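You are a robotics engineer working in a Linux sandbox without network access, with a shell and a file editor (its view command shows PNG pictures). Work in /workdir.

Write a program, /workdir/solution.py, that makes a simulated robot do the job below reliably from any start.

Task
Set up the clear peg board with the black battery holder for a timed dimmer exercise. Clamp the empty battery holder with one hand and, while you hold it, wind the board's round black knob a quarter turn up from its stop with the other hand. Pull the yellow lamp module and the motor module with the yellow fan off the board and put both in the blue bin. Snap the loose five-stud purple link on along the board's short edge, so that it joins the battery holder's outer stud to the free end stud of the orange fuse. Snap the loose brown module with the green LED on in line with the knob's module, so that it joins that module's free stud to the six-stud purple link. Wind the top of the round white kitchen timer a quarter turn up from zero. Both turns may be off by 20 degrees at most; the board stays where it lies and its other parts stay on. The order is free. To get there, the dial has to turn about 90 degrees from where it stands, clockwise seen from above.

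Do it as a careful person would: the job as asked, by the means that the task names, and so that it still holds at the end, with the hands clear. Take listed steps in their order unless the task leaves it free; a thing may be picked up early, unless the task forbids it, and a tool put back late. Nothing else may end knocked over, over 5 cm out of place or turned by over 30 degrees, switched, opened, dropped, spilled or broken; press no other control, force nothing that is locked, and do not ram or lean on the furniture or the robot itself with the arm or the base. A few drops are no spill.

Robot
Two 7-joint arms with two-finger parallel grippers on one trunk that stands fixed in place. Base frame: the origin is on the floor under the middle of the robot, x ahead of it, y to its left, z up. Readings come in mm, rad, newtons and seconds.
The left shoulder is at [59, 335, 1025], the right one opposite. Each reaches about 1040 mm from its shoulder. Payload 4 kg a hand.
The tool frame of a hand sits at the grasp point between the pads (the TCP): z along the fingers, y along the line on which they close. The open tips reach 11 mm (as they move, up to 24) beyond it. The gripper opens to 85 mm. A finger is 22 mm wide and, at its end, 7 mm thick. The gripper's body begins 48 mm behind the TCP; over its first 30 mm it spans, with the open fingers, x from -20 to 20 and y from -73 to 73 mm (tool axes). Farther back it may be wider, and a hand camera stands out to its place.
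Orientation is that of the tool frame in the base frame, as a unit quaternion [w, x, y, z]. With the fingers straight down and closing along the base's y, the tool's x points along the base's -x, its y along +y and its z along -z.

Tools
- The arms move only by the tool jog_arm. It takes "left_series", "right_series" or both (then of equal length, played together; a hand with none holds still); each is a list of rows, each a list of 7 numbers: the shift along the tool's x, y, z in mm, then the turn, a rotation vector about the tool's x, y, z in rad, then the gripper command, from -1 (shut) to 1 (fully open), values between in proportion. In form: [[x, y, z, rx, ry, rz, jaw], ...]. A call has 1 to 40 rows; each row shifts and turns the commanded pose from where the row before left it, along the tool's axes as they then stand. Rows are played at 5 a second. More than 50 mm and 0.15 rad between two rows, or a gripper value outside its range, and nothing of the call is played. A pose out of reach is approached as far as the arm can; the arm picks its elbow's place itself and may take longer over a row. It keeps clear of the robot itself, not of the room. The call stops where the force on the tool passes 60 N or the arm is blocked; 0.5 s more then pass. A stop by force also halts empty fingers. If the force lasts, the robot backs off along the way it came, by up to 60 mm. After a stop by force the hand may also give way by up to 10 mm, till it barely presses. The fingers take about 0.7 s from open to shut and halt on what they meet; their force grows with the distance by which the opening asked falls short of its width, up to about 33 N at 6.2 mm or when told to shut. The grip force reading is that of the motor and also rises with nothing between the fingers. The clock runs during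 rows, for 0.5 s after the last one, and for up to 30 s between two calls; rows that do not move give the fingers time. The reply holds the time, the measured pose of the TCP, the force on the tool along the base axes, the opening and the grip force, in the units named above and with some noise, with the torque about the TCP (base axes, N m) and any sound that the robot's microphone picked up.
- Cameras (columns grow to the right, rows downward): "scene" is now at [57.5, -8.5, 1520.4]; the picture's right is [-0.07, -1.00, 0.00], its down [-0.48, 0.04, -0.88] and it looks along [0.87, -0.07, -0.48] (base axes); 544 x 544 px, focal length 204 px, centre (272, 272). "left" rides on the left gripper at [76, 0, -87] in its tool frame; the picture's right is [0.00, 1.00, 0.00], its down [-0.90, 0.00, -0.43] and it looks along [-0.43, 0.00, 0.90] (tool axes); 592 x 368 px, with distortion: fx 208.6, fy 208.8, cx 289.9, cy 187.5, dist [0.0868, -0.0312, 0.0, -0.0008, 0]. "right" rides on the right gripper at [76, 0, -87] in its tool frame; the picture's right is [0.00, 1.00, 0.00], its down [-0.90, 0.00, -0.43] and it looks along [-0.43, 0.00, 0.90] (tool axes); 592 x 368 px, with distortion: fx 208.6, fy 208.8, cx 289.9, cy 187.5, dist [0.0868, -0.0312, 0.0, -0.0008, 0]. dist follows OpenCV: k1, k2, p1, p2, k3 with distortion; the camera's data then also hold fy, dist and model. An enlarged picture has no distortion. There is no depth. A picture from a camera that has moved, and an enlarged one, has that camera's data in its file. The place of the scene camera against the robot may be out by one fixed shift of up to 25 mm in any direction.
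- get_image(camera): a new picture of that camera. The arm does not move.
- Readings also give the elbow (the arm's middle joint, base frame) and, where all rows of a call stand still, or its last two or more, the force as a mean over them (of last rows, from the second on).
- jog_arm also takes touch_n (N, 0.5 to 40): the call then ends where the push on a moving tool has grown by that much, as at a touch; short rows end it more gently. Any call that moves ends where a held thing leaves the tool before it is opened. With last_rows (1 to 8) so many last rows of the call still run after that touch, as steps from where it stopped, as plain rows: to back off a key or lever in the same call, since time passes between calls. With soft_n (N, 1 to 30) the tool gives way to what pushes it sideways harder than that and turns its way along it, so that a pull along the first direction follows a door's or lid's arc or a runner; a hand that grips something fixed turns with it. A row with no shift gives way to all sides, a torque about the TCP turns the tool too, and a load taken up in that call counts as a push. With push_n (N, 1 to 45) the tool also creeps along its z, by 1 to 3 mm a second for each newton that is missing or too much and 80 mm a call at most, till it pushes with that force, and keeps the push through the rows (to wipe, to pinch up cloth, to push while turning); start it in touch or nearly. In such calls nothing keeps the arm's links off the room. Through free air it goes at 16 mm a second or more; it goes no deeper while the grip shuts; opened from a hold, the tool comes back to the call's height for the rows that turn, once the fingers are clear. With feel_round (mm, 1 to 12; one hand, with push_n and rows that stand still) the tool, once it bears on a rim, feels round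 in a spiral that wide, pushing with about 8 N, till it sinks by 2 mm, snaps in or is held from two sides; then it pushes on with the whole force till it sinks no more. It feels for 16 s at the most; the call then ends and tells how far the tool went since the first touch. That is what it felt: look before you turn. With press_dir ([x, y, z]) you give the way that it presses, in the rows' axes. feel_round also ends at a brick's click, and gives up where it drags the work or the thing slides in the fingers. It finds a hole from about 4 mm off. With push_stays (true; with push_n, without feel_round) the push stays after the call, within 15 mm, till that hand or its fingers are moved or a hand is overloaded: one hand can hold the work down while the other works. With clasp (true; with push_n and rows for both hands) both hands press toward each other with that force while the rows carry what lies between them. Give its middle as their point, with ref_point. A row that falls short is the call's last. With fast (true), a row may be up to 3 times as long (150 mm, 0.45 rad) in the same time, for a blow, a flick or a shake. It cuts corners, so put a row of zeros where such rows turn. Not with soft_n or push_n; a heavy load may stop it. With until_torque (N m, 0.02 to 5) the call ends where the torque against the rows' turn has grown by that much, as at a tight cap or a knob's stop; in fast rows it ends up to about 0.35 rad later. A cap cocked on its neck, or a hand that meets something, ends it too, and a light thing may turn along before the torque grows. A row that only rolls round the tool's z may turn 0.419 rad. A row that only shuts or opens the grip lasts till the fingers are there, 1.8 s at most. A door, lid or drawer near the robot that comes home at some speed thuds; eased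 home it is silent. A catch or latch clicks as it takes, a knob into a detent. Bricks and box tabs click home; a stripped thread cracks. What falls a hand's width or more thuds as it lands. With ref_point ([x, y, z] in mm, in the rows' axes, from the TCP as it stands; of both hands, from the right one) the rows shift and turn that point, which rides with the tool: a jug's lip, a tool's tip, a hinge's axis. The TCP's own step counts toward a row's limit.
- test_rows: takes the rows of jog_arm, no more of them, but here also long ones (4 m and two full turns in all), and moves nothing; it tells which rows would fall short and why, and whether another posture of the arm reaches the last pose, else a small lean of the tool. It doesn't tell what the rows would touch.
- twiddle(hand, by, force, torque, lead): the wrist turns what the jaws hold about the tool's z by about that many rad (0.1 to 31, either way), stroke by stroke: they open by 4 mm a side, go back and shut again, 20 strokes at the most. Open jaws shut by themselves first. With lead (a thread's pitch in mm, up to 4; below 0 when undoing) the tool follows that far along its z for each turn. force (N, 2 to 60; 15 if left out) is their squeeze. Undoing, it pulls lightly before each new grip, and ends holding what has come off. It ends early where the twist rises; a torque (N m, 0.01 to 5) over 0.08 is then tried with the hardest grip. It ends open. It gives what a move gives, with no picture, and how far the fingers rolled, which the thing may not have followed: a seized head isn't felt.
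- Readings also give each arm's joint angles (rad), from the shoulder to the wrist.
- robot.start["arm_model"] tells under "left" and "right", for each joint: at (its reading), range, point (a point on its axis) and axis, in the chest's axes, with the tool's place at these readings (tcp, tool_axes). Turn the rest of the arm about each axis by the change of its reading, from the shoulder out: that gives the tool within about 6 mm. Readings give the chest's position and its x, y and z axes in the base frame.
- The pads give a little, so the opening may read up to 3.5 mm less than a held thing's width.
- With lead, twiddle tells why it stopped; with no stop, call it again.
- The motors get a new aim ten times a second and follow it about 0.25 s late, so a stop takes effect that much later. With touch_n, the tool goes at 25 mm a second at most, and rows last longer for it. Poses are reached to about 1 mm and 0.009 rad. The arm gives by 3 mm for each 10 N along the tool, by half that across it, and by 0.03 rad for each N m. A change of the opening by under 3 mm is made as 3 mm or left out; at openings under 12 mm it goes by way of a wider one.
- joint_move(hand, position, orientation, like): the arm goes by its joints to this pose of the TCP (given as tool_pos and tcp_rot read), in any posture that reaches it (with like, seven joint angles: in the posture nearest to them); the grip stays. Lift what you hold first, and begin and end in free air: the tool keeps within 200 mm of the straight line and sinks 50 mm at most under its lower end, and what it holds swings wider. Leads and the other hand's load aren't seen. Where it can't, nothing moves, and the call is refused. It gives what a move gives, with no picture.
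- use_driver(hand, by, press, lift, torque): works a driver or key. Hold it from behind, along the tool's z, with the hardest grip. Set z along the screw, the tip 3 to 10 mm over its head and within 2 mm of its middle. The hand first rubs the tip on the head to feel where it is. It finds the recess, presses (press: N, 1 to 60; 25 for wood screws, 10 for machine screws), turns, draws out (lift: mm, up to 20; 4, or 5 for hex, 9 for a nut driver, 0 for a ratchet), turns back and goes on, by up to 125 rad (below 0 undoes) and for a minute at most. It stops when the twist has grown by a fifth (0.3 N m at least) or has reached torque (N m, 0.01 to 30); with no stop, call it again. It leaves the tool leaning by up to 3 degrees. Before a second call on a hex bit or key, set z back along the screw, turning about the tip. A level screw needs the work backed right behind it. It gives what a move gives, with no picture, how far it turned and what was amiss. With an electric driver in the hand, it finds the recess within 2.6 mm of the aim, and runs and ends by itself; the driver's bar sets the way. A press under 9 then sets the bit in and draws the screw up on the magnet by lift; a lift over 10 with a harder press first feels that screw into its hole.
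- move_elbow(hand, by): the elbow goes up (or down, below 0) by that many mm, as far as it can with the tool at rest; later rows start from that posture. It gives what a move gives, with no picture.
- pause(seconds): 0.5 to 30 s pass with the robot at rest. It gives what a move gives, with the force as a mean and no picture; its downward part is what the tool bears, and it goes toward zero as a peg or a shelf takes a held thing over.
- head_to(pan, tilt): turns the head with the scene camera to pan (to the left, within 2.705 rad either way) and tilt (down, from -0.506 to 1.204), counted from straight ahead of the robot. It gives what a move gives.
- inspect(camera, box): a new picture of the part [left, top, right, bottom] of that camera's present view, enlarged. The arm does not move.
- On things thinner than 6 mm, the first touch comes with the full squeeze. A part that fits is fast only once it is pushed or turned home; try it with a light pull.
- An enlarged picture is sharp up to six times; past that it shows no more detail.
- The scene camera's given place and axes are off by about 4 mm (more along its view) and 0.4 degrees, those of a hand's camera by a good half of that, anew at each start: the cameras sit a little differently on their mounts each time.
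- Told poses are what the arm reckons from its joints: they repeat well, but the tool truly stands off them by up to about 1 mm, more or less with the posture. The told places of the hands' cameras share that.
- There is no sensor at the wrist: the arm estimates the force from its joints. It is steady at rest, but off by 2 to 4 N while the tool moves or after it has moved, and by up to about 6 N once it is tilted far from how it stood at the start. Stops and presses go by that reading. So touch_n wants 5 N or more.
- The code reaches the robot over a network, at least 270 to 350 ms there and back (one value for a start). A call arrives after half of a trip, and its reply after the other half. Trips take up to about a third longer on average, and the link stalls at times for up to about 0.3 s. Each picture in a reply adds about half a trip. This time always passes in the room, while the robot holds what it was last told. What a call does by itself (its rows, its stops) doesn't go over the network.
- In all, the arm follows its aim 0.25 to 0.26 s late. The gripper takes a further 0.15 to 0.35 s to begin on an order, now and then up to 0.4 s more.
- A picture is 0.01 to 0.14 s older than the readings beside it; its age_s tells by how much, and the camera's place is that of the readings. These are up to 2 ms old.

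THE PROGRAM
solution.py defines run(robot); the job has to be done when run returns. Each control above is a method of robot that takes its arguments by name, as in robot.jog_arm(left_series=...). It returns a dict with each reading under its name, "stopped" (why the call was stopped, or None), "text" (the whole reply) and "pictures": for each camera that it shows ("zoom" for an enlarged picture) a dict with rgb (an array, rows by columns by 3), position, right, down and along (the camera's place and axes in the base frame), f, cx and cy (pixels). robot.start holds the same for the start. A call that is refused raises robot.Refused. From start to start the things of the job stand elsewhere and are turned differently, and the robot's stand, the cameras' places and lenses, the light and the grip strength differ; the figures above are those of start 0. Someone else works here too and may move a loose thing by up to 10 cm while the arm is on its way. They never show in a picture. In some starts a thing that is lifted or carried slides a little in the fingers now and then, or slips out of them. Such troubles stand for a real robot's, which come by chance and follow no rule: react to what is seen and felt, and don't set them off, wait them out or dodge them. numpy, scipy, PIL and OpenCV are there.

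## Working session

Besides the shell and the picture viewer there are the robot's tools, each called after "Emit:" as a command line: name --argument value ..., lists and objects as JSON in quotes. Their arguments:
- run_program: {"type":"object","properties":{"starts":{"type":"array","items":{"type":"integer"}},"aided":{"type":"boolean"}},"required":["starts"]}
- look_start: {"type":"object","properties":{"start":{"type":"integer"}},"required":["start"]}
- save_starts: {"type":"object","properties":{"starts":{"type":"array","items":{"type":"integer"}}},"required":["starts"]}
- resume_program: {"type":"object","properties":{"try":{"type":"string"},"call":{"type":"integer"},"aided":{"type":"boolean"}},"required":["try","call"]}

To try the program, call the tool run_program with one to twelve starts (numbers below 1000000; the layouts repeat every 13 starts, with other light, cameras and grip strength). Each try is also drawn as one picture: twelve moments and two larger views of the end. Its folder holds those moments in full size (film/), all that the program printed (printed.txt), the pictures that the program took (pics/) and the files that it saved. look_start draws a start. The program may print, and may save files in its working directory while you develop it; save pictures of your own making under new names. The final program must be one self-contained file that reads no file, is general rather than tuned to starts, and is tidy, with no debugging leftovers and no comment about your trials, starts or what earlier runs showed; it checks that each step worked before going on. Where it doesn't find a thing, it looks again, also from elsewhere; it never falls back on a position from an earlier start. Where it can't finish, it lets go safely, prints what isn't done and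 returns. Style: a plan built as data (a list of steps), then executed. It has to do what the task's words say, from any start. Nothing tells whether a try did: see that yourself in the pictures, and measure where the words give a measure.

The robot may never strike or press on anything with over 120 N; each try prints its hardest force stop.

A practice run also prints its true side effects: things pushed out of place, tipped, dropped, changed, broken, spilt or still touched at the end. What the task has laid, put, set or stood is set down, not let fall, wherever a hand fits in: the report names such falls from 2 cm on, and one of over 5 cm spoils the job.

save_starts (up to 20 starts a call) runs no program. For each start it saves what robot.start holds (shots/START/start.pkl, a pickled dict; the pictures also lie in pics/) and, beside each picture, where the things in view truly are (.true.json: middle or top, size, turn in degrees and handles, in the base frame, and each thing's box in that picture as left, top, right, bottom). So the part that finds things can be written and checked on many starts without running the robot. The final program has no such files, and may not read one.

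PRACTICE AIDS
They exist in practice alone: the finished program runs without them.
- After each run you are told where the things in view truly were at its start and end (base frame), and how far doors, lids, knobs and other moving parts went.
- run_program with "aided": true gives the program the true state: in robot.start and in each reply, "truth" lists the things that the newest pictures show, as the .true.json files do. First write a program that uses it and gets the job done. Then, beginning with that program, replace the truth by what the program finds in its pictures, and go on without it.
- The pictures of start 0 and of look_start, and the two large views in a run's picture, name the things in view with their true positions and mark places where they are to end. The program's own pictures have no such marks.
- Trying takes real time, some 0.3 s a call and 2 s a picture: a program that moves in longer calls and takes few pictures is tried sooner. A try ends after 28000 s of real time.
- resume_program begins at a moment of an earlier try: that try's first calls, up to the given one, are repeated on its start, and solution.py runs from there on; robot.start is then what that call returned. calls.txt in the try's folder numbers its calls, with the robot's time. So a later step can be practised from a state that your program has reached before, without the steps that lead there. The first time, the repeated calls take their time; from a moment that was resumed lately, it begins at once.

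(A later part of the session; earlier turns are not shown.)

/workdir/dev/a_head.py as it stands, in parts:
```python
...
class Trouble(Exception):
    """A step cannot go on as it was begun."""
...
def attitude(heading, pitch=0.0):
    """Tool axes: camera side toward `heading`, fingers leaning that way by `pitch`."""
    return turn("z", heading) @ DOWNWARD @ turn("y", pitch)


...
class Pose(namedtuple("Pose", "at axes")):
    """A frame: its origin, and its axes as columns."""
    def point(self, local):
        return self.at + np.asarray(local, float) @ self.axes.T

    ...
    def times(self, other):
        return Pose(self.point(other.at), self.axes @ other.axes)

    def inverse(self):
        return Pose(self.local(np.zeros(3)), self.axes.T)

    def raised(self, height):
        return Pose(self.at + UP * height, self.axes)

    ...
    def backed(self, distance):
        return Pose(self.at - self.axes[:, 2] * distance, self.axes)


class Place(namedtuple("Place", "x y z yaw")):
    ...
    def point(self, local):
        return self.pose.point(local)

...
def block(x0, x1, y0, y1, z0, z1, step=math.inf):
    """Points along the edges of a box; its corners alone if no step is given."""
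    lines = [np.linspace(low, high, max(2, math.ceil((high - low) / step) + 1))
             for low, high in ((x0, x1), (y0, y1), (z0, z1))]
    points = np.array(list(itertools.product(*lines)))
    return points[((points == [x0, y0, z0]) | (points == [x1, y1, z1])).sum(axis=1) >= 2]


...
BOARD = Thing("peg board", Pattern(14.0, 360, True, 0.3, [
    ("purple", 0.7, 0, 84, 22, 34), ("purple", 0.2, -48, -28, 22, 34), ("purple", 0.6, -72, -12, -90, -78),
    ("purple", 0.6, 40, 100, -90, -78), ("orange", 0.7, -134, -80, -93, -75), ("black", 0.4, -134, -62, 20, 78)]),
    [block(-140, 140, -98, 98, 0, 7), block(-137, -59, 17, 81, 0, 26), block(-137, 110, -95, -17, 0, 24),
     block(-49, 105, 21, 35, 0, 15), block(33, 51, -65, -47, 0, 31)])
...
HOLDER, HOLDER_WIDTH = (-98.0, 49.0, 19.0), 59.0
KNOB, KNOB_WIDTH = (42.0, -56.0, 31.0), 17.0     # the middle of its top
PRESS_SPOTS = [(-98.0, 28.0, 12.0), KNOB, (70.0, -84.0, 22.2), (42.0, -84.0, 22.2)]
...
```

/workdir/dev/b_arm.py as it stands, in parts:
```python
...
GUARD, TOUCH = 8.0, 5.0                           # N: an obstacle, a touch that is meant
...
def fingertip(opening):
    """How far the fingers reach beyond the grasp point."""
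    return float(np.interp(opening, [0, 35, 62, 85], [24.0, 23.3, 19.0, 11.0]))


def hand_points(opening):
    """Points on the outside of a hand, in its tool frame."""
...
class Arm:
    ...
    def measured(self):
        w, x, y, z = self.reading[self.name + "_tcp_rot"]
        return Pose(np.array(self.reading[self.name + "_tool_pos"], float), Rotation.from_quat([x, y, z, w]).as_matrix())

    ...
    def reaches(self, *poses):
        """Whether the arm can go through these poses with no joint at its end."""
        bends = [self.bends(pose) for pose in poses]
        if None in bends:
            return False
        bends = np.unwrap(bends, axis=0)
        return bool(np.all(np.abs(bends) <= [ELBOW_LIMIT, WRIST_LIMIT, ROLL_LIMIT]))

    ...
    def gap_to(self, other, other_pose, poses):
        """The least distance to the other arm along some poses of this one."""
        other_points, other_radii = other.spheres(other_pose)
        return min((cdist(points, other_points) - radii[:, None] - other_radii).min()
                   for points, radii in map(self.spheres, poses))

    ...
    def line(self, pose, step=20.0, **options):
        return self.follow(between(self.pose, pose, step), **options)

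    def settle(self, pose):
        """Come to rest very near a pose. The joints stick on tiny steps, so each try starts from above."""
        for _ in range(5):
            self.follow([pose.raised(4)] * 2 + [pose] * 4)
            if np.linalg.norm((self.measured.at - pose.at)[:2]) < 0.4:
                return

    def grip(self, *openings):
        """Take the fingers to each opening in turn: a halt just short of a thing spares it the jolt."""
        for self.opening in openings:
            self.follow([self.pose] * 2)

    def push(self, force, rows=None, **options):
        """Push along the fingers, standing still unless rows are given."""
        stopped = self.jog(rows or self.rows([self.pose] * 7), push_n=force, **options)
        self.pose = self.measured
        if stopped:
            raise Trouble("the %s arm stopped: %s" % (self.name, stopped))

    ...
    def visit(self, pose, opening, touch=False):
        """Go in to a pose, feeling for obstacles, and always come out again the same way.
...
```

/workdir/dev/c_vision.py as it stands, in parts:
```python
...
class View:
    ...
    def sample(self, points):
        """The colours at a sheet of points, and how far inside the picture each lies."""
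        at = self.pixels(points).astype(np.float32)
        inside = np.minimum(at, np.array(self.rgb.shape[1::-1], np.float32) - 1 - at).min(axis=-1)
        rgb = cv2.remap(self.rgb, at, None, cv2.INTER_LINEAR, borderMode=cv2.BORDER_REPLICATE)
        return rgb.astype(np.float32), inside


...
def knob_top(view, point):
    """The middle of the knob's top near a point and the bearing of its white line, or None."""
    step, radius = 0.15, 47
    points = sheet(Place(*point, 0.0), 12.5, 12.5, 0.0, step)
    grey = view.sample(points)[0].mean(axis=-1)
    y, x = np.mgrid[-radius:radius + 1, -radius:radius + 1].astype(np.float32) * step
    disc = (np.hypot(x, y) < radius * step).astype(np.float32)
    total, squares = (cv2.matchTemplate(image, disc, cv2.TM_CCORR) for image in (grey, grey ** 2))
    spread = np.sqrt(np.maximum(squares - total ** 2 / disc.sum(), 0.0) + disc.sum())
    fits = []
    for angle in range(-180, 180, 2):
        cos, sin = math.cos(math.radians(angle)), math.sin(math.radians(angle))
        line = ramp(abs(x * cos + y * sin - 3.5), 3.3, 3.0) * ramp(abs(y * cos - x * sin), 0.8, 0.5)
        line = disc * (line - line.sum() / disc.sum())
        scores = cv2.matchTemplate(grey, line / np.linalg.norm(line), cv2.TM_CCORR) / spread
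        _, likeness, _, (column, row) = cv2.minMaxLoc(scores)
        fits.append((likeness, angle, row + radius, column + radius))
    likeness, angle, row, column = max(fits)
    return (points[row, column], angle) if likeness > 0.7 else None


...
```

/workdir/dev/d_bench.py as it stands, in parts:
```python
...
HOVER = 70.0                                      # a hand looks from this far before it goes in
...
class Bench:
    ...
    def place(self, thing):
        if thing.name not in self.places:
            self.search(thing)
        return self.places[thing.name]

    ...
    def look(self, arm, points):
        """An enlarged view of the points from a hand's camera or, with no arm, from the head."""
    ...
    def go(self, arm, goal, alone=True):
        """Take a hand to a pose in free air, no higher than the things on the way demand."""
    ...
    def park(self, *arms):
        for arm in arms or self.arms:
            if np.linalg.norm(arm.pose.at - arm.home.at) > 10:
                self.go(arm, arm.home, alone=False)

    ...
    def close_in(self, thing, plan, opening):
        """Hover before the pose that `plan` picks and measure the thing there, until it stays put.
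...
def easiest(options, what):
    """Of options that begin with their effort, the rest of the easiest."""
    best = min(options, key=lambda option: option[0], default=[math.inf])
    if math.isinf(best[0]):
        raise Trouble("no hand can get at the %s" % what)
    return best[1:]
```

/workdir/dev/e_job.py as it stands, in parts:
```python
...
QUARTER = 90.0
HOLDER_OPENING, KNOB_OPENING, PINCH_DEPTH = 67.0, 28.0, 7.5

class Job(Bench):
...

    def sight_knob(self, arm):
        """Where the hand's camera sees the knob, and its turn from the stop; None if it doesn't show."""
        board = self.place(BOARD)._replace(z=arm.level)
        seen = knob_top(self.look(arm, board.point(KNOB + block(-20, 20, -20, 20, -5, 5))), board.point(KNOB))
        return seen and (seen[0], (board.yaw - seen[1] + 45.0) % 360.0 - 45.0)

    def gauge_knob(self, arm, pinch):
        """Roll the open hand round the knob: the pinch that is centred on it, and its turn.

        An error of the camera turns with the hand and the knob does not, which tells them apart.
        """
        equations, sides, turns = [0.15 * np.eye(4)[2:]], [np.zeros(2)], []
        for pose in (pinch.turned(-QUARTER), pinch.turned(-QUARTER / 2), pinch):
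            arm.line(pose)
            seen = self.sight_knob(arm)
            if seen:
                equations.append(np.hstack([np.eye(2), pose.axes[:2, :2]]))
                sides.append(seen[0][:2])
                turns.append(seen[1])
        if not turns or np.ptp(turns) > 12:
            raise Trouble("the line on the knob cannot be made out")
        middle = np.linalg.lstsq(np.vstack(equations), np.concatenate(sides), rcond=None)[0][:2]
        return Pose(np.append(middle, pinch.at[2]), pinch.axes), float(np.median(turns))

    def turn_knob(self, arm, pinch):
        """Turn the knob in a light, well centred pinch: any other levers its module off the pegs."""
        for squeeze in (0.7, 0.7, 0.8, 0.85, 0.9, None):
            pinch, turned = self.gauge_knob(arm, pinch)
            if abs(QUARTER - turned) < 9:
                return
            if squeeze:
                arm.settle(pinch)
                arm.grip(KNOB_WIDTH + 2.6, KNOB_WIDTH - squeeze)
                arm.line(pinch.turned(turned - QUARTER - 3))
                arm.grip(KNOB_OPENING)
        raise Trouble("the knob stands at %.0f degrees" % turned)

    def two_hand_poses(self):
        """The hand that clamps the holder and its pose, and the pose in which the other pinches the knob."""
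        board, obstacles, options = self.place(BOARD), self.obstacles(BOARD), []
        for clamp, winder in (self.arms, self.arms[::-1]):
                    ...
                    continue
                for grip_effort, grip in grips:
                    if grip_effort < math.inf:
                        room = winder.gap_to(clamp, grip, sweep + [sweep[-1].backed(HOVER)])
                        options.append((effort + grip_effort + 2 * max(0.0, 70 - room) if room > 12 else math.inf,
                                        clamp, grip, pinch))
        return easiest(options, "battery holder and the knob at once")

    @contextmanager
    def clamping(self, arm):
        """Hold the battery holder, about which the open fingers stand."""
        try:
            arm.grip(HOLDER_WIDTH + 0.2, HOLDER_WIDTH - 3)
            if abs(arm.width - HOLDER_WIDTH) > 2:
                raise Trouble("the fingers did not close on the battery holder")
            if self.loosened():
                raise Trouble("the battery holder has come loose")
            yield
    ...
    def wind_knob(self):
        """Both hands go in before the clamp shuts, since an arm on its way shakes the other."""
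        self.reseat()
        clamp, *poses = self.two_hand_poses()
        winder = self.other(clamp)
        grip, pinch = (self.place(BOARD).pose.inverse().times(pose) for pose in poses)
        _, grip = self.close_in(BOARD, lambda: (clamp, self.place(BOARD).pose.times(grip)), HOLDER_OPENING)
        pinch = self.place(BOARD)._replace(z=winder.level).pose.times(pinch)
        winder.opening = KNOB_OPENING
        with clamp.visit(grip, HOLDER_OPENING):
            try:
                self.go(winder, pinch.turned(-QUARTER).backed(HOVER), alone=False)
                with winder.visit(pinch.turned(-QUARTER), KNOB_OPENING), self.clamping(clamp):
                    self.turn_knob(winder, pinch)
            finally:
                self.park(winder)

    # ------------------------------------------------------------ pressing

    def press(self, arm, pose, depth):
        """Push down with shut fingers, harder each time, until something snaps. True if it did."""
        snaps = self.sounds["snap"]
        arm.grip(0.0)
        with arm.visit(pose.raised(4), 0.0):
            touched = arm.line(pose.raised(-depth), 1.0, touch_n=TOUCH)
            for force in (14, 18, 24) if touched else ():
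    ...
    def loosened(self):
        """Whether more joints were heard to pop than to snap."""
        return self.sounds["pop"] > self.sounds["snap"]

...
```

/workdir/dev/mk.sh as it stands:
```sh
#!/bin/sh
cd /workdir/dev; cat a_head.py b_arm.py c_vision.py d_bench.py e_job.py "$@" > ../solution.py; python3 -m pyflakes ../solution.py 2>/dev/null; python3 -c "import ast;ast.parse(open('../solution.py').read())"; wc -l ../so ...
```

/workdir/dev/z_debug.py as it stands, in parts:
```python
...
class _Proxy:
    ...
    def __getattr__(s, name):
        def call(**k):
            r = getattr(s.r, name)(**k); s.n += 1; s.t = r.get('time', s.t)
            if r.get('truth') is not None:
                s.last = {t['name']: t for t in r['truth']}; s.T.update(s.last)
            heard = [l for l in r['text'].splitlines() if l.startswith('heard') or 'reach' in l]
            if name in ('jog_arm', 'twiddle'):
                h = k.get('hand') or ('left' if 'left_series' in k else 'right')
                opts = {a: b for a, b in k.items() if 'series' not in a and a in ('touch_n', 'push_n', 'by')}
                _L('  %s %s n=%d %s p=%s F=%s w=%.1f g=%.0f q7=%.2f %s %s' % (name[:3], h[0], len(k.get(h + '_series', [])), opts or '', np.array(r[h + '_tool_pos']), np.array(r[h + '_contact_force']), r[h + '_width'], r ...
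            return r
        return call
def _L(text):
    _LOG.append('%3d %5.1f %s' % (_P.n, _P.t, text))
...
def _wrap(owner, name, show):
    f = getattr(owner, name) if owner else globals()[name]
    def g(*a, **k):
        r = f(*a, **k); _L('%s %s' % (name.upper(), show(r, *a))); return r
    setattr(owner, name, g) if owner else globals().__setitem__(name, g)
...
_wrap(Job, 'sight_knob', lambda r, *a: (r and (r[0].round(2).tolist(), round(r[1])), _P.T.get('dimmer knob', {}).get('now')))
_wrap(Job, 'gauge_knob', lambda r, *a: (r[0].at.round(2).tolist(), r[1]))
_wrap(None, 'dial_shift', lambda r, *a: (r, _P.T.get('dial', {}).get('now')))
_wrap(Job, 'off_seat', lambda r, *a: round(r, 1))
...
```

```bash
cd /workdir/dev; cp e_job.py /tmp/e_job_pinch.py; python3 - <<'E'
import re
def sub(path, old, new):
    s=open(path).read(); assert s.count(old)==1, (path, old[:50], s.count(old)); open(path,'w').write(s.replace(old,new))
def between(path, a, b, new):
    s=open(path).read(); i=s.index(a); j=s.index(b,i); open(path,'w').write(s[:i]+new+s[j:])
sub('c_vision.py','''    grey = view.sample(points)[0].mean(axis=-1)
    y, x = np.mgrid[-radius:radius + 1, -radius:radius + 1].astype(np.float32) * step
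    disc =''','''    grey = view.sample(points)[0].mean(axis=-1)
    grey -= 0.6 * cv2.morphologyEx(grey, cv2.MORPH_OPEN, cv2.getStructuringElement(cv2.MORPH_ELLIPSE, (19, 19)))
    middles = points[radius:-radius, radius:-radius]
    aside = np.linalg.norm(middles - point, axis=-1)
    y, x = np.mgrid[-radius:radius + 1, -radius:radius + 1].astype(np.float32) * step
    disc =''')
sub('c_vision.py','''cv2.TM_CCORR) / spread
        _, likeness, _, (column, row) = cv2.minMaxLoc(scores)
        fits.append((likeness, angle, row + radius, column + radius))
    likeness, angle, row, column = max(fits)
    return (points[row, column], angle)''','''cv2.TM_CCORR) / spread - 0.02 * aside
        _, likeness, _, (column, row) = cv2.minMaxLoc(scores)
        fits.append((likeness, angle, row, column))
    likeness, angle, row, column = max(fits)
    return (middles[row, column], angle)''')
sub('a_head.py','KNOB, KNOB_WIDTH = (42.0, -56.0, 31.0), 17.0     # the middle of its top','KNOB = (42.0, -56.0, 31.0)                      # the middle of its top')
between('b_arm.py','    def settle(self','    def grip(self','')
sub('e_job.py','HOLDER_OPENING, KNOB_OPENING, PINCH_DEPTH = 67.0, 28.0, 7.5','''HOLDER_OPENING, KNOB_OPENING = 67.0, 28.0
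KNOB_STROKE, KNOB_PUSH = 100.0, 3.0               # the longest stroke, and N on the knob's top''')
between('e_job.py','    def sight_knob','    @contextmanager\n    def clamping','''    def sight_knob(self, arm):
        """Look between the open fingers: the middle of the knob's top, and its turn from the stop."""
        board = self.place(BOARD)._replace(z=arm.level)
        arm.grip(KNOB_OPENING)
        for aside in (-30.0, 30.0, 0.0):
            seen = knob_top(self.look(arm, board.point(KNOB + block(-20, 20, -20, 20, -5, 5))), board.point(KNOB))
            if seen:
                return seen[0], (board.yaw - seen[1] + 45.0) % 360.0 - 45.0
            arm.line(arm.pose.turned(aside))
        raise Trouble("the line on the knob cannot be made out")

    def turn_knob(self, arm, axes):
        """Roll the knob under the shut fingertips; a pinch would lever its module off the pegs.

        The strokes end with the hand turned to `axes`. The fingers slip a little, so each is measured.
        """
        for strokes_left in range(6, -1, -1):
            top, turned = self.sight_knob(arm)
            if abs(QUARTER - turned) < 10:
                return
            if self.loosened() or not strokes_left:
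                break
            stroke = float(np.clip(1.12 * (QUARTER - turned), -KNOB_STROKE, KNOB_STROKE))
            start = Pose(top, axes).turned(max(stroke, 0.0)).backed(fingertip(0))
            arm.grip(0.0)
            arm.line(start.raised(4))
            if not arm.line(start.raised(-4), 1.0, touch_n=TOUCH):
                raise Trouble("the knob was not felt where it was seen")
            count = math.ceil(abs(stroke) / 7.5)
            arm.push(KNOB_PUSH)
            arm.push(KNOB_PUSH, [[0.0, 0.0, 0.0, 0.0, 0.0, math.radians(stroke) / count, -1.0]] * count)
            arm.line(arm.pose.raised(10), 3.0)
            arm.pose = arm.measured
        raise Trouble("the knob stands at %.0f degrees" % turned)

    def two_hand_poses(self):
        """The hand that clamps the holder and its pose, and the pose in which the other ends on the knob."""
        board, obstacles, options = self.place(BOARD), self.obstacles(BOARD), []
        for clamp, winder in (self.arms, self.arms[::-1]):
            grips = [(pitch, Pose(board.point(HOLDER), attitude(board.yaw + 90 * end, pitch)).backed(fingertip(HOLDER_WIDTH)))
                     for end in (1, -1) for pitch in range(-24, 25, 8)]
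            grips = [(self.effort(clamp, pose, hand_points(HOLDER_OPENING), obstacles) + abs(pitch), pose)
                     for pitch, pose in grips]
            for heading in range(0, 360, 30):
                last = Pose(board.point(KNOB), attitude(heading)).backed(fingertip(0))
                sweep = [last.turned(angle) for angle in np.linspace(0.0, KNOB_STROKE, 4)]
                effort = max(self.effort(winder, pose, hand_points(KNOB_OPENING), obstacles) for pose in sweep)
                if math.isinf(effort) or not winder.reaches(*sweep):
                    continue
                for grip_effort, grip in grips:
                    if grip_effort < math.inf:
                        room = winder.gap_to(clamp, grip, sweep + [sweep[-1].backed(HOVER)])
                        options.append((effort + grip_effort + 2 * max(0.0, 70 - room) if room > 12 else math.inf,
                                        clamp, grip, last))
        return easiest(options, "battery holder and the knob at once")

''')
between('e_job.py','        grip, pinch = (self.place','    # ------------------------------------------------------------ pressing','''        grip, last = (self.place(BOARD).pose.inverse().times(pose) for pose in poses)
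        _, grip = self.close_in(BOARD, lambda: (clamp, self.place(BOARD).pose.times(grip)), HOLDER_OPENING)
        last = self.place(BOARD)._replace(z=winder.level).pose.times(last)
        winder.opening = KNOB_OPENING
        with clamp.visit(grip, HOLDER_OPENING):
            try:
                self.go(winder, last.turned(KNOB_STROKE).backed(HOVER), alone=False)
                with winder.visit(last.turned(KNOB_STROKE).raised(8), KNOB_OPENING), self.clamping(clamp):
                    self.turn_knob(winder, last.axes)
            finally:
                self.park(winder)

''')
sub('z_debug.py',"_wrap(Job, 'gauge_knob', lambda r, *a: (r[0].at.round(2).tolist(), r[1]))\n","_wrap(Job, 'way_into_bin', lambda r, s, a, p, h: (a.name, round(r[0], 1), r[2].at))\n")
sub('z_debug.py',"            return r\n        return call","            elif heard: _L('  %s %s' % (name, heard))\n            return r\n        return call")
E
./mk.sh z_debug.py
```

```text
1473 ../solution.py
```

Emit:
run_program --starts '[39,40,41,42,43,44]' --aided true

```text
start 39: the program ran to its end; ended at 458 s after 204 calls; force stops 0; side effects: none; picture: runs/050_start39/film.png
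truly, at the start (base frame, mm): battery holder middle [688.0, 168.0, 915.0], turned -90.0 degrees; dimmer knob middle [583.0, 28.0, 924.0], turned to 0.0 degrees (shut 0.0, open 270.0); lamp module middle [639.0, 84.0, 928.0], turned -90.0 degrees; spares bin middle [911.0, 25.0, 962.0], turned -141.0 degrees; fan motor middle [639.0, -28.0, 929.0], turned -90.0 degrees; practice board middle [639.0, 70.0, 904.0], turned -90.0 degrees; dial middle [775.0, -258.0, 948.0], turned to 0.0 degrees (shut 0.0, open 355.0); green led module middle [539.0, -150.0, 906.0], turned 0.0 degrees; medium link middle [555.0, 0.0, 917.0], turned -90.0 degrees; medium link middle [555.0, 112.0, 917.0], turned -90.0 degrees; fuse module middle [555.0, 168.0, 910.0], turned -90.0 degrees; push key module middle [583.0, -28.0, 911.0], turned -90.0 degrees; fan middle [639.0, -28.0, 950.0], turned to -0.0 degrees (shut 0.0, open 360.0); lamp switch module middle [583.0, 84.0, 910.0], turned -90.0 degrees; dimmer module middle [583.0, 28.0, 911.0], turned -90.0 degrees; battery middle [595.0, -278.0, 911.0], turned 0.0 degrees
truly, at the end (base frame, mm): battery holder middle [689.0, 173.0, 915.0], turned -90.0 degrees; dimmer knob middle [585.0, 33.0, 924.0], turned to 81.1 degrees (shut 0.0, open 270.0); lamp module middle [905.0, 97.0, 920.0], turned 74.0 degrees; spares bin middle [911.0, 25.0, 962.0], turned -141.0 degrees; fan motor middle [892.0, 44.0, 918.0], turned 90.0 degrees; practice board middle [641.0, 75.0, 904.0], turned -90.0 degrees; dial middle [775.0, -258.0, 948.0], turned to 92.8 degrees (shut 0.0, open 355.0); battery middle [589.0, -392.0, 911.0], turned -4.0 degrees; magnifying glass middle [548.0, 680.0, 909.0], turned -80.0 degrees; battery middle [605.0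, -354.0, 911.0], turned 2.0 degrees; battery tray middle [597.0, -335.0, 910.0], turned 0.0 degrees; battery middle [604.0, -316.0, 911.0], turned 2.0 degrees; microfibre cloth middle [604.0, -616.0, 903.0], its own corners [[433.0, -452.0, 903.0], [442.0, -776.0, 904.0], [765.0, -773.0, 903.0], [756.0, -450.0, 905.0]], 100% lying open; battery middle [595.0, -278.0, 911.0], turned 0.0 degrees
truly, parts that move: dimmer knob turns from 0 (shut) to 270 (open) degrees: 0 at the start, 0 to 81.1 on the way, 81.1 at the end; dial turns from 0 (shut) to 355 (open) degrees: 0 at the start, 0 to 94.2 on the way, 92.8 at the end; fan turns from 0 (shut) to 360 (open) degrees: -0 at the start, -0.2 to 31.4 on the way, 31.4 at the end; lamp switch slides from 0 (shut) to 6 (open) mm: 0 at the start, 0 to 0 on the way, 0 at the end; fan key slides from 0 (shut) to 3 (open) mm: -0 at the start, -0 to -0 on the way, -0 at the end; front bay spring slides from 0 (shut) to 3 (open) mm: -0 at the start, -0 to -0 on the way, -0 at the end; back bay spring slides from 0 (shut) to 3 (open) mm: -0 at the start, -0 to -0 on the way, -0 at the end; left side bench drawer slides from 0 (shut) to 415 (open) mm: 0 at the start, 0 to 0 on the way, 0 at the end
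172 put the fan module in the blue bin: something in the bin is in the way
277 snap on the five-stud link: the five-stud link does not lie on its studs
458 All steps are done.
sounds P@114 P@158 S@316 S@365

start 40: the program ran to its end; ended at 418 s after 190 calls; force stops 0; side effects: lamp module was let fall 2 cm into its place; picture: runs/050_start40/film.png
truly, at the start (base frame, mm): battery holder middle [669.0, 200.0, 915.0], turned -90.0 degrees; dimmer knob middle [564.0, 60.0, 924.0], turned to 0.0 degrees (shut 0.0, open 270.0); lamp module middle [620.0, 116.0, 928.0], turned -90.0 degrees; spares bin middle [907.0, 59.0, 962.0], turned -150.0 degrees; fan motor middle [620.0, 4.0, 929.0], turned -90.0 degrees; practice board middle [620.0, 102.0, 904.0], turned -90.0 degrees; dial middle [748.0, -242.0, 948.0], turned to 0.0 degrees (shut 0.0, open 355.0); green led module middle [520.0, -118.0, 906.0], turned 0.0 degrees; medium link middle [536.0, 32.0, 917.0], turned -90.0 degrees; medium link middle [536.0, 144.0, 917.0], turned -90.0 degrees; fan key middle [564.0, 4.0, 920.0], slid to -0.0 (shut 0.0, open 3.0); fuse module middle [536.0, 200.0, 910.0], turned -90.0 degrees; push key module middle [564.0, 4.0, 911.0], turned -90.0 degrees; fan middle [620.0, 4.0, 950.0], turned to -0.0 degrees (shut 0.0, open 360.0); lamp switch module middle [564.0, 116.0, 910.0], turned -90.0 degrees; dimmer module middle [564.0, 60.0, 911.0], turned -90.0 degrees
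truly, at the end (base frame, mm): battery holder middle [675.0, 204.0, 915.0], turned -91.0 degrees; dimmer knob middle [567.0, 66.0, 924.0], turned to 89.4 degrees (shut 0.0, open 270.0); lamp module middle [906.0, 114.0, 920.0], turned 74.0 degrees; spares bin middle [907.0, 59.0, 962.0], turned -149.0 degrees; fan motor middle [896.0, 116.0, 950.0], turned 75.0 degrees; practice board middle [624.0, 107.0, 904.0], turned -91.0 degrees; dial middle [749.0, -244.0, 948.0], turned to 92.5 degrees (shut 0.0, open 355.0); magnifying glass middle [498.0, 580.0, 909.0], turned -80.0 degrees; battery middle [570.0, -360.0, 911.0], turned -4.0 degrees; battery middle [586.0, -322.0, 911.0], turned 2.0 degrees; battery tray middle [578.0, -303.0, 910.0], turned 0.0 degrees; battery middle [585.0, -284.0, 911.0], turned 2.0 degrees; battery middle [576.0, -246.0, 911.0], turned 0.0 degrees; fuse module middle [542.0, 207.0, 910.0], turned -91.0 degrees
truly, parts that move: dimmer knob turns from 0 (shut) to 270 (open) degrees: 0 at the start, 0 to 89.4 on the way, 89.4 at the end; dial turns from 0 (shut) to 355 (open) degrees: 0 at the start, 0 to 93.6 on the way, 92.5 at the end; fan key slides from 0 (shut) to 3 (open) mm: -0 at the start, -0 to -0 on the way, -0 at the end; fan turns from 0 (shut) to 360 (open) degrees: -0 at the start, -0.1 to 1.8 on the way, 1.8 at the end; lamp switch slides from 0 (shut) to 6 (open) mm: 0 at the start, 0 to 0 on the way, 0 at the end; front bay spring slides from 0 (shut) to 3 (open) mm: -0 at the start, -0 to -0 on the way, -0 at the end; back bay spring slides from 0 (shut) to 3 (open) mm: -0 at the start, -0 to -0 on the way, -0 at the end; left side bench drawer slides from 0 (shut) to 415 (open) mm: 0 at the start, 0 to 0 on the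 way, 0 at the end
418 All steps are done.
sounds P@111 P@152 S@288 S@335

start 41: the program ran to its end; ended at 414 s after 183 calls; force stops 0; side effects: lamp module was let fall 2 cm into its place; picture: runs/050_start41/film.png
truly, at the start (base frame, mm): battery holder middle [636.0, -31.0, 915.0], turned -168.0 degrees; dimmer knob middle [477.0, 41.0, 924.0], turned to 0.0 degrees (shut 0.0, open 270.0); lamp module middle [544.0, -2.0, 928.0], turned -168.0 degrees; spares bin middle [864.0, -118.0, 962.0], turned 72.0 degrees; fan motor middle [434.0, -26.0, 929.0], turned -168.0 degrees; practice board middle [530.0, -5.0, 904.0], turned -168.0 degrees; dial middle [573.0, -218.0, 948.0], turned to 0.0 degrees (shut 0.0, open 355.0); fan middle [434.0, -26.0, 950.0], turned to -0.0 degrees (shut 0.0, open 360.0); medium link middle [444.0, 62.0, 917.0], turned -168.0 degrees; fan key middle [422.0, 29.0, 920.0], slid to -0.0 (shut 0.0, open 3.0); push key module middle [422.0, 29.0, 911.0], turned -168.0 degrees; green led module middle [478.0, -200.0, 906.0], turned 0.0 degrees; dimmer module middle [477.0, 41.0, 911.0], turned -168.0 degrees; six-stud link middle [509.0, -38.0, 910.0], turned -168.0 degrees; medium link middle [553.0, 86.0, 917.0], turned -168.0 degrees; lamp switch module middle [532.0, 53.0, 910.0], turned -168.0 degrees
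truly, at the end (base frame, mm): battery holder middle [641.0, -28.0, 915.0], turned -167.0 degrees; dimmer knob middle [482.0, 43.0, 924.0], turned to 89.9 degrees (shut 0.0, open 270.0); lamp module middle [873.0, -96.0, 920.0], turned -66.0 degrees; spares bin middle [864.0, -118.0, 962.0], turned 72.0 degrees; fan motor middle [891.0, -142.0, 918.0], turned 91.0 degrees; practice board middle [535.0, -3.0, 904.0], turned -167.0 degrees; dial middle [574.0, -218.0, 948.0], turned to 91.2 degrees (shut 0.0, open 355.0); battery middle [528.0, -442.0, 911.0], turned -4.0 degrees; magnifying glass middle [498.0, 630.0, 909.0], turned -80.0 degrees; battery middle [544.0, -404.0, 911.0], turned 2.0 degrees; battery tray middle [536.0, -385.0, 910.0], turned 0.0 degrees; battery middle [543.0, -366.0, 911.0], turned 2.0 degrees; battery middle [534.0, -328.0, 911.0], turned 0.0 degrees; microfibre cloth middle [554.0, -666.0, 903.0], its own corners [[383.0, -502.0, 903.0], [392.0, -826.0, 904.0], [715.0, -823.0, 903.0], [706.0, -500.0, 905.0]], 100% lying open
truly, parts that move: dimmer knob turns from 0 (shut) to 270 (open) degrees: 0 at the start, 0 to 89.9 on the way, 89.9 at the end; dial turns from 0 (shut) to 355 (open) degrees: 0 at the start, 0 to 92.2 on the way, 91.2 at the end; fan turns from 0 (shut) to 360 (open) degrees: -0 at the start, -0 to 31.4 on the way, 31.4 at the end; fan key slides from 0 (shut) to 3 (open) mm: -0 at the start, -0 to -0 on the way, -0 at the end; lamp switch slides from 0 (shut) to 6 (open) mm: 0 at the start, 0 to 0 on the way, 0 at the end; front bay spring slides from 0 (shut) to 3 (open) mm: -0 at the start, -0 to -0 on the way, -0 at the end; back bay spring slides from 0 (shut) to 3 (open) mm: -0 at the start, -0 to -0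 on the way, -0 at the end; left side bench drawer slides from 0 (shut) to 415 (open) mm: 0 at the start, 0 to 0 on the way, 0 at the end
414 All steps are done.
sounds P@112 P@155 S@280 S@333

start 42: the program ran to its end; ended at 471 s after 201 calls; force stops 0; side effects: lamp module was let fall 2 cm into its place; fan motor was let fall 2 cm into its place; picture: runs/050_start42/film.png
truly, at the start (base frame, mm): battery holder middle [430.0, -23.0, 915.0], turned 102.0 degrees; dimmer knob middle [503.0, 136.0, 924.0], turned to 0.0 degrees (shut 0.0, open 270.0); lamp module middle [460.0, 69.0, 928.0], turned 102.0 degrees; spares bin middle [860.0, -49.0, 962.0], turned -66.0 degrees; fan motor middle [436.0, 179.0, 929.0], turned 102.0 degrees; practice board middle [457.0, 83.0, 904.0], turned 102.0 degrees; dial middle [685.0, -288.0, 948.0], turned to 0.0 degrees (shut 0.0, open 355.0); fan middle [436.0, 179.0, 950.0], turned to -0.0 degrees (shut 0.0, open 360.0); six-stud link middle [424.0, 105.0, 910.0], turned 102.0 degrees; fan key middle [491.0, 191.0, 920.0], slid to -0.0 (shut 0.0, open 3.0); push key module middle [491.0, 191.0, 911.0], turned 102.0 degrees; dimmer module middle [503.0, 136.0, 911.0], turned 102.0 degrees; medium link middle [524.0, 169.0, 917.0], turned 102.0 degrees; green led module middle [504.0, -200.0, 906.0], turned 0.0 degrees; lamp switch module middle [515.0, 81.0, 910.0], turned 102.0 degrees; medium link middle [548.0, 60.0, 917.0], turned 102.0 degrees
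truly, at the end (base frame, mm): battery holder middle [431.0, -21.0, 915.0], turned 102.0 degrees; dimmer knob middle [504.0, 138.0, 924.0], turned to 87.5 degrees (shut 0.0, open 270.0); lamp module middle [869.0, -86.0, 920.0], turned 78.0 degrees; spares bin middle [860.0, -49.0, 962.0], turned -66.0 degrees; fan motor middle [856.0, -38.0, 921.0], turned -55.0 degrees; practice board middle [458.0, 85.0, 904.0], turned 102.0 degrees; dial middle [686.0, -285.0, 948.0], turned to 87.2 degrees (shut 0.0, open 355.0); magnifying glass middle [448.0, 630.0, 909.0], turned -80.0 degrees; battery middle [554.0, -442.0, 911.0], turned -4.0 degrees; battery middle [570.0, -404.0, 911.0], turned 2.0 degrees; battery tray middle [562.0, -385.0, 910.0], turned 0.0 degrees; battery middle [569.0, -366.0, 911.0], turned 2.0 degrees; microfibre cloth middle [504.0, -666.0, 903.0], its own corners [[333.0, -502.0, 903.0], [342.0, -826.0, 904.0], [665.0, -823.0, 903.0], [656.0, -500.0, 905.0]], 100% lying open; battery middle [560.0, -328.0, 911.0], turned 0.0 degrees; fan key middle [492.0, 193.0, 920.0], slid to -0.0 (shut 0.0, open 3.0); push key module middle [492.0, 193.0, 911.0], turned 102.0 degrees
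truly, parts that move: dimmer knob turns from 0 (shut) to 270 (open) degrees: 0 at the start, 0 to 87.5 on the way, 87.5 at the end; dial turns from 0 (shut) to 355 (open) degrees: 0 at the start, 0 to 88.4 on the way, 87.2 at the end; fan turns from 0 (shut) to 360 (open) degrees: -0 at the start, -0 to -0 on the way, -0 at the end; fan key slides from 0 (shut) to 3 (open) mm: -0 at the start, -0 to -0 on the way, -0 at the end; front bay spring slides from 0 (shut) to 3 (open) mm: -0 at the start, -0 to -0 on the way, -0 at the end; lamp switch slides from 0 (shut) to 6 (open) mm: 0 at the start, 0 to 0 on the way, 0 at the end; back bay spring slides from 0 (shut) to 3 (open) mm: -0 at the start, -0 to -0 on the way, -0 at the end; left side bench drawer slides from 0 (shut) to 415 (open) mm: 0 at the start, 0 to 0 on the way, 0 at the end
470 All steps are done.
sounds P@120 P@171 S@308 S@363

start 43: the program ran to its end; ended at 614 s after 280 calls; force stops 0; side effects: none; picture: runs/050_start43/film.png
truly, at the start (base frame, mm): battery holder middle [429.0, 131.0, 915.0], turned -44.0 degrees; dimmer knob middle [459.0, -42.0, 924.0], turned to 0.0 degrees (shut 0.0, open 270.0); lamp module middle [457.0, 38.0, 928.0], turned -43.0 degrees; spares bin middle [870.0, -93.0, 962.0], turned -160.0 degrees; fan motor middle [538.0, -39.0, 929.0], turned -43.0 degrees; practice board middle [467.0, 28.0, 904.0], turned -43.0 degrees; dial middle [747.0, -395.0, 948.0], turned to 0.0 degrees (shut 0.0, open 355.0); fuse module middle [338.0, 35.0, 910.0], turned -43.0 degrees; medium link middle [379.0, -4.0, 917.0], turned -43.0 degrees; lamp switch module middle [418.0, -3.0, 910.0], turned -43.0 degrees; six-stud link middle [507.0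, 29.0, 910.0], turned -43.0 degrees; dimmer module middle [459.0, -42.0, 911.0], turned -43.0 degrees; fan middle [538.0, -39.0, 950.0], turned to -0.0 degrees (shut 0.0, open 360.0); medium link middle [460.0, -81.0, 917.0], turned -43.0 degrees; fan key middle [500.0, -80.0, 920.0], slid to -0.0 (shut 0.0, open 3.0); push key module middle [500.0, -80.0, 911.0], turned -43.0 degrees
truly, at the end (base frame, mm): battery holder middle [433.0, 127.0, 915.0], turned -43.0 degrees; dimmer knob middle [463.0, -45.0, 924.0], turned to 91.6 degrees (shut 0.0, open 270.0); lamp module middle [890.0, -30.0, 920.0], turned 55.0 degrees; spares bin middle [870.0, -93.0, 962.0], turned -160.0 degrees; fan motor middle [858.0, -61.0, 921.0], turned 47.0 degrees; practice board middle [471.0, 24.0, 904.0], turned -43.0 degrees; dial middle [748.0, -395.0, 948.0], turned to 90.9 degrees (shut 0.0, open 355.0); magnifying glass middle [448.0, 580.0, 909.0], turned -80.0 degrees; battery middle [581.0, -492.0, 911.0], turned -4.0 degrees; battery middle [597.0, -454.0, 911.0], turned 2.0 degrees; battery tray middle [589.0, -435.0, 910.0], turned 0.0 degrees; battery middle [596.0, -416.0, 911.0], turned 2.0 degrees; battery middle [587.0, -378.0, 911.0], turned 0.0 degrees; microfibre cloth middle [504.0, -716.0, 903.0], its own corners [[333.0, -552.0, 903.0], [342.0, -876.0, 904.0], [665.0, -873.0, 903.0], [656.0, -550.0, 905.0]], 100% lying open
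truly, parts that move: dimmer knob turns from 0 (shut) to 270 (open) degrees: 0 at the start, 0 to 91.6 on the way, 91.6 at the end; dial turns from 0 (shut) to 355 (open) degrees: 0 at the start, 0 to 92.1 on the way, 90.9 at the end; fan turns from 0 (shut) to 360 (open) degrees: -0 at the start, -0 to 85.9 on the way, 85.9 at the end; fan key slides from 0 (shut) to 3 (open) mm: -0 at the start, -0 to -0 on the way, -0 at the end; front bay spring slides from 0 (shut) to 3 (open) mm: -0 at the start, -0 to -0 on the way, -0 at the end; lamp switch slides from 0 (shut) to 6 (open) mm: 0 at the start, 0 to 0 on the way, 0 at the end; back bay spring slides from 0 (shut) to 3 (open) mm: -0 at the start, -0 to -0 on the way, -0 at the end; left side bench drawer slides from 0 (shut) to 415 (open) mm: 0 at the start, 0 to 0 on the way, 0 at the end
286 clamp the holder and wind the knob: the knob stands at 1 degrees
488 snap on the LED module: the LED module does not lie on its studs
496 snap on the LED module: the LED module does not lie on its studs
505 snap on the LED module: the LED module does not lie on its studs
514 snap on the LED module: the LED module does not lie on its studs
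614 Not done: snap on the LED module
sounds P@118 P@170 P@262 S@304 S@447

start 44: the program ran to its end; ended at 484 s after 208 calls; force stops 0; side effects: lamp module was let fall 2 cm into its place; picture: runs/050_start44/film.png
truly, at the start (base frame, mm): battery holder middle [404.0, 57.0, 915.0], turned 78.0 degrees; dimmer knob middle [536.0, 172.0, 924.0], turned to 0.0 degrees (shut 0.0, open 270.0); lamp module middle [469.0, 129.0, 928.0], turned 78.0 degrees; spares bin middle [817.0, 171.0, 962.0], turned 70.0 degrees; fan motor middle [493.0, 239.0, 929.0], turned 78.0 degrees; practice board middle [472.0, 143.0, 904.0], turned 78.0 degrees; dial middle [856.0, -119.0, 948.0], turned to 0.0 degrees (shut 0.0, open 355.0); fan middle [493.0, 239.0, 950.0], turned to -0.0 degrees (shut 0.0, open 360.0); six-stud link middle [451.0, 176.0, 910.0], turned 78.0 degrees; fuse module middle [533.0, 29.0, 910.0], turned 78.0 degrees; medium link middle [545.0, 84.0, 917.0], turned 78.0 degrees; dimmer module middle [536.0, 172.0, 911.0], turned 78.0 degrees; green led module middle [513.0, -200.0, 906.0], turned 0.0 degrees; fan key middle [547.0, 227.0, 920.0], slid to -0.0 (shut 0.0, open 3.0); lamp switch module middle [524.0, 117.0, 910.0], turned 78.0 degrees; push key module middle [547.0, 227.0, 911.0], turned 78.0 degrees
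truly, at the end (base frame, mm): battery holder middle [406.0, 56.0, 915.0], turned 78.0 degrees; dimmer knob middle [536.0, 172.0, 924.0], turned to 81.9 degrees (shut 0.0, open 270.0); lamp module middle [841.0, 172.0, 920.0], turned -71.0 degrees; spares bin middle [817.0, 171.0, 962.0], turned 70.0 degrees; fan motor middle [834.0, 210.0, 921.0], turned -76.0 degrees; practice board middle [473.0, 142.0, 904.0], turned 78.0 degrees; dial middle [856.0, -123.0, 948.0], turned to 91.0 degrees (shut 0.0, open 355.0); magnifying glass middle [448.0, 630.0, 909.0], turned -80.0 degrees; battery middle [563.0, -442.0, 911.0], turned -4.0 degrees; battery middle [579.0, -404.0, 911.0], turned 2.0 degrees; microfibre cloth middle [504.0, -666.0, 903.0], its own corners [[333.0, -502.0, 903.0], [342.0, -826.0, 904.0], [665.0, -823.0, 903.0], [656.0, -500.0, 905.0]], 100% lying open; battery tray middle [571.0, -385.0, 910.0], turned 0.0 degrees; battery middle [578.0, -366.0, 911.0], turned 2.0 degrees; battery middle [569.0, -328.0, 911.0], turned 0.0 degrees; six-stud link middle [451.0, 176.0, 910.0], turned 78.0 degrees; green led module middle [481.0, 184.0, 918.0], turned -101.0 degrees
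truly, parts that move: dimmer knob turns from 0 (shut) to 270 (open) degrees: 0 at the start, 0 to 81.9 on the way, 81.9 at the end; dial turns from 0 (shut) to 355 (open) degrees: 0 at the start, 0 to 92.4 on the way, 91 at the end; fan turns from 0 (shut) to 360 (open) degrees: -0 at the start, -10.1 to -0 on the way, -10.1 at the end; fan key slides from 0 (shut) to 3 (open) mm: -0 at the start, -0 to -0 on the way, -0 at the end; lamp switch slides from 0 (shut) to 6 (open) mm: 0 at the start, 0 to 0 on the way, -0 at the end; front bay spring slides from 0 (shut) to 3 (open) mm: -0 at the start, -0 to -0 on the way, -0 at the end; back bay spring slides from 0 (shut) to 3 (open) mm: -0 at the start, -0 to -0 on the way, -0 at the end; left side bench drawer slides from 0 (shut) to 415 (open) mm: 0 at the start, 0 to 0 on the way, 0 at the end
345 snap on the LED module: the LED module does not lie on its studs
484 All steps are done.
sounds P@117 P@165 S@306 S@394
```

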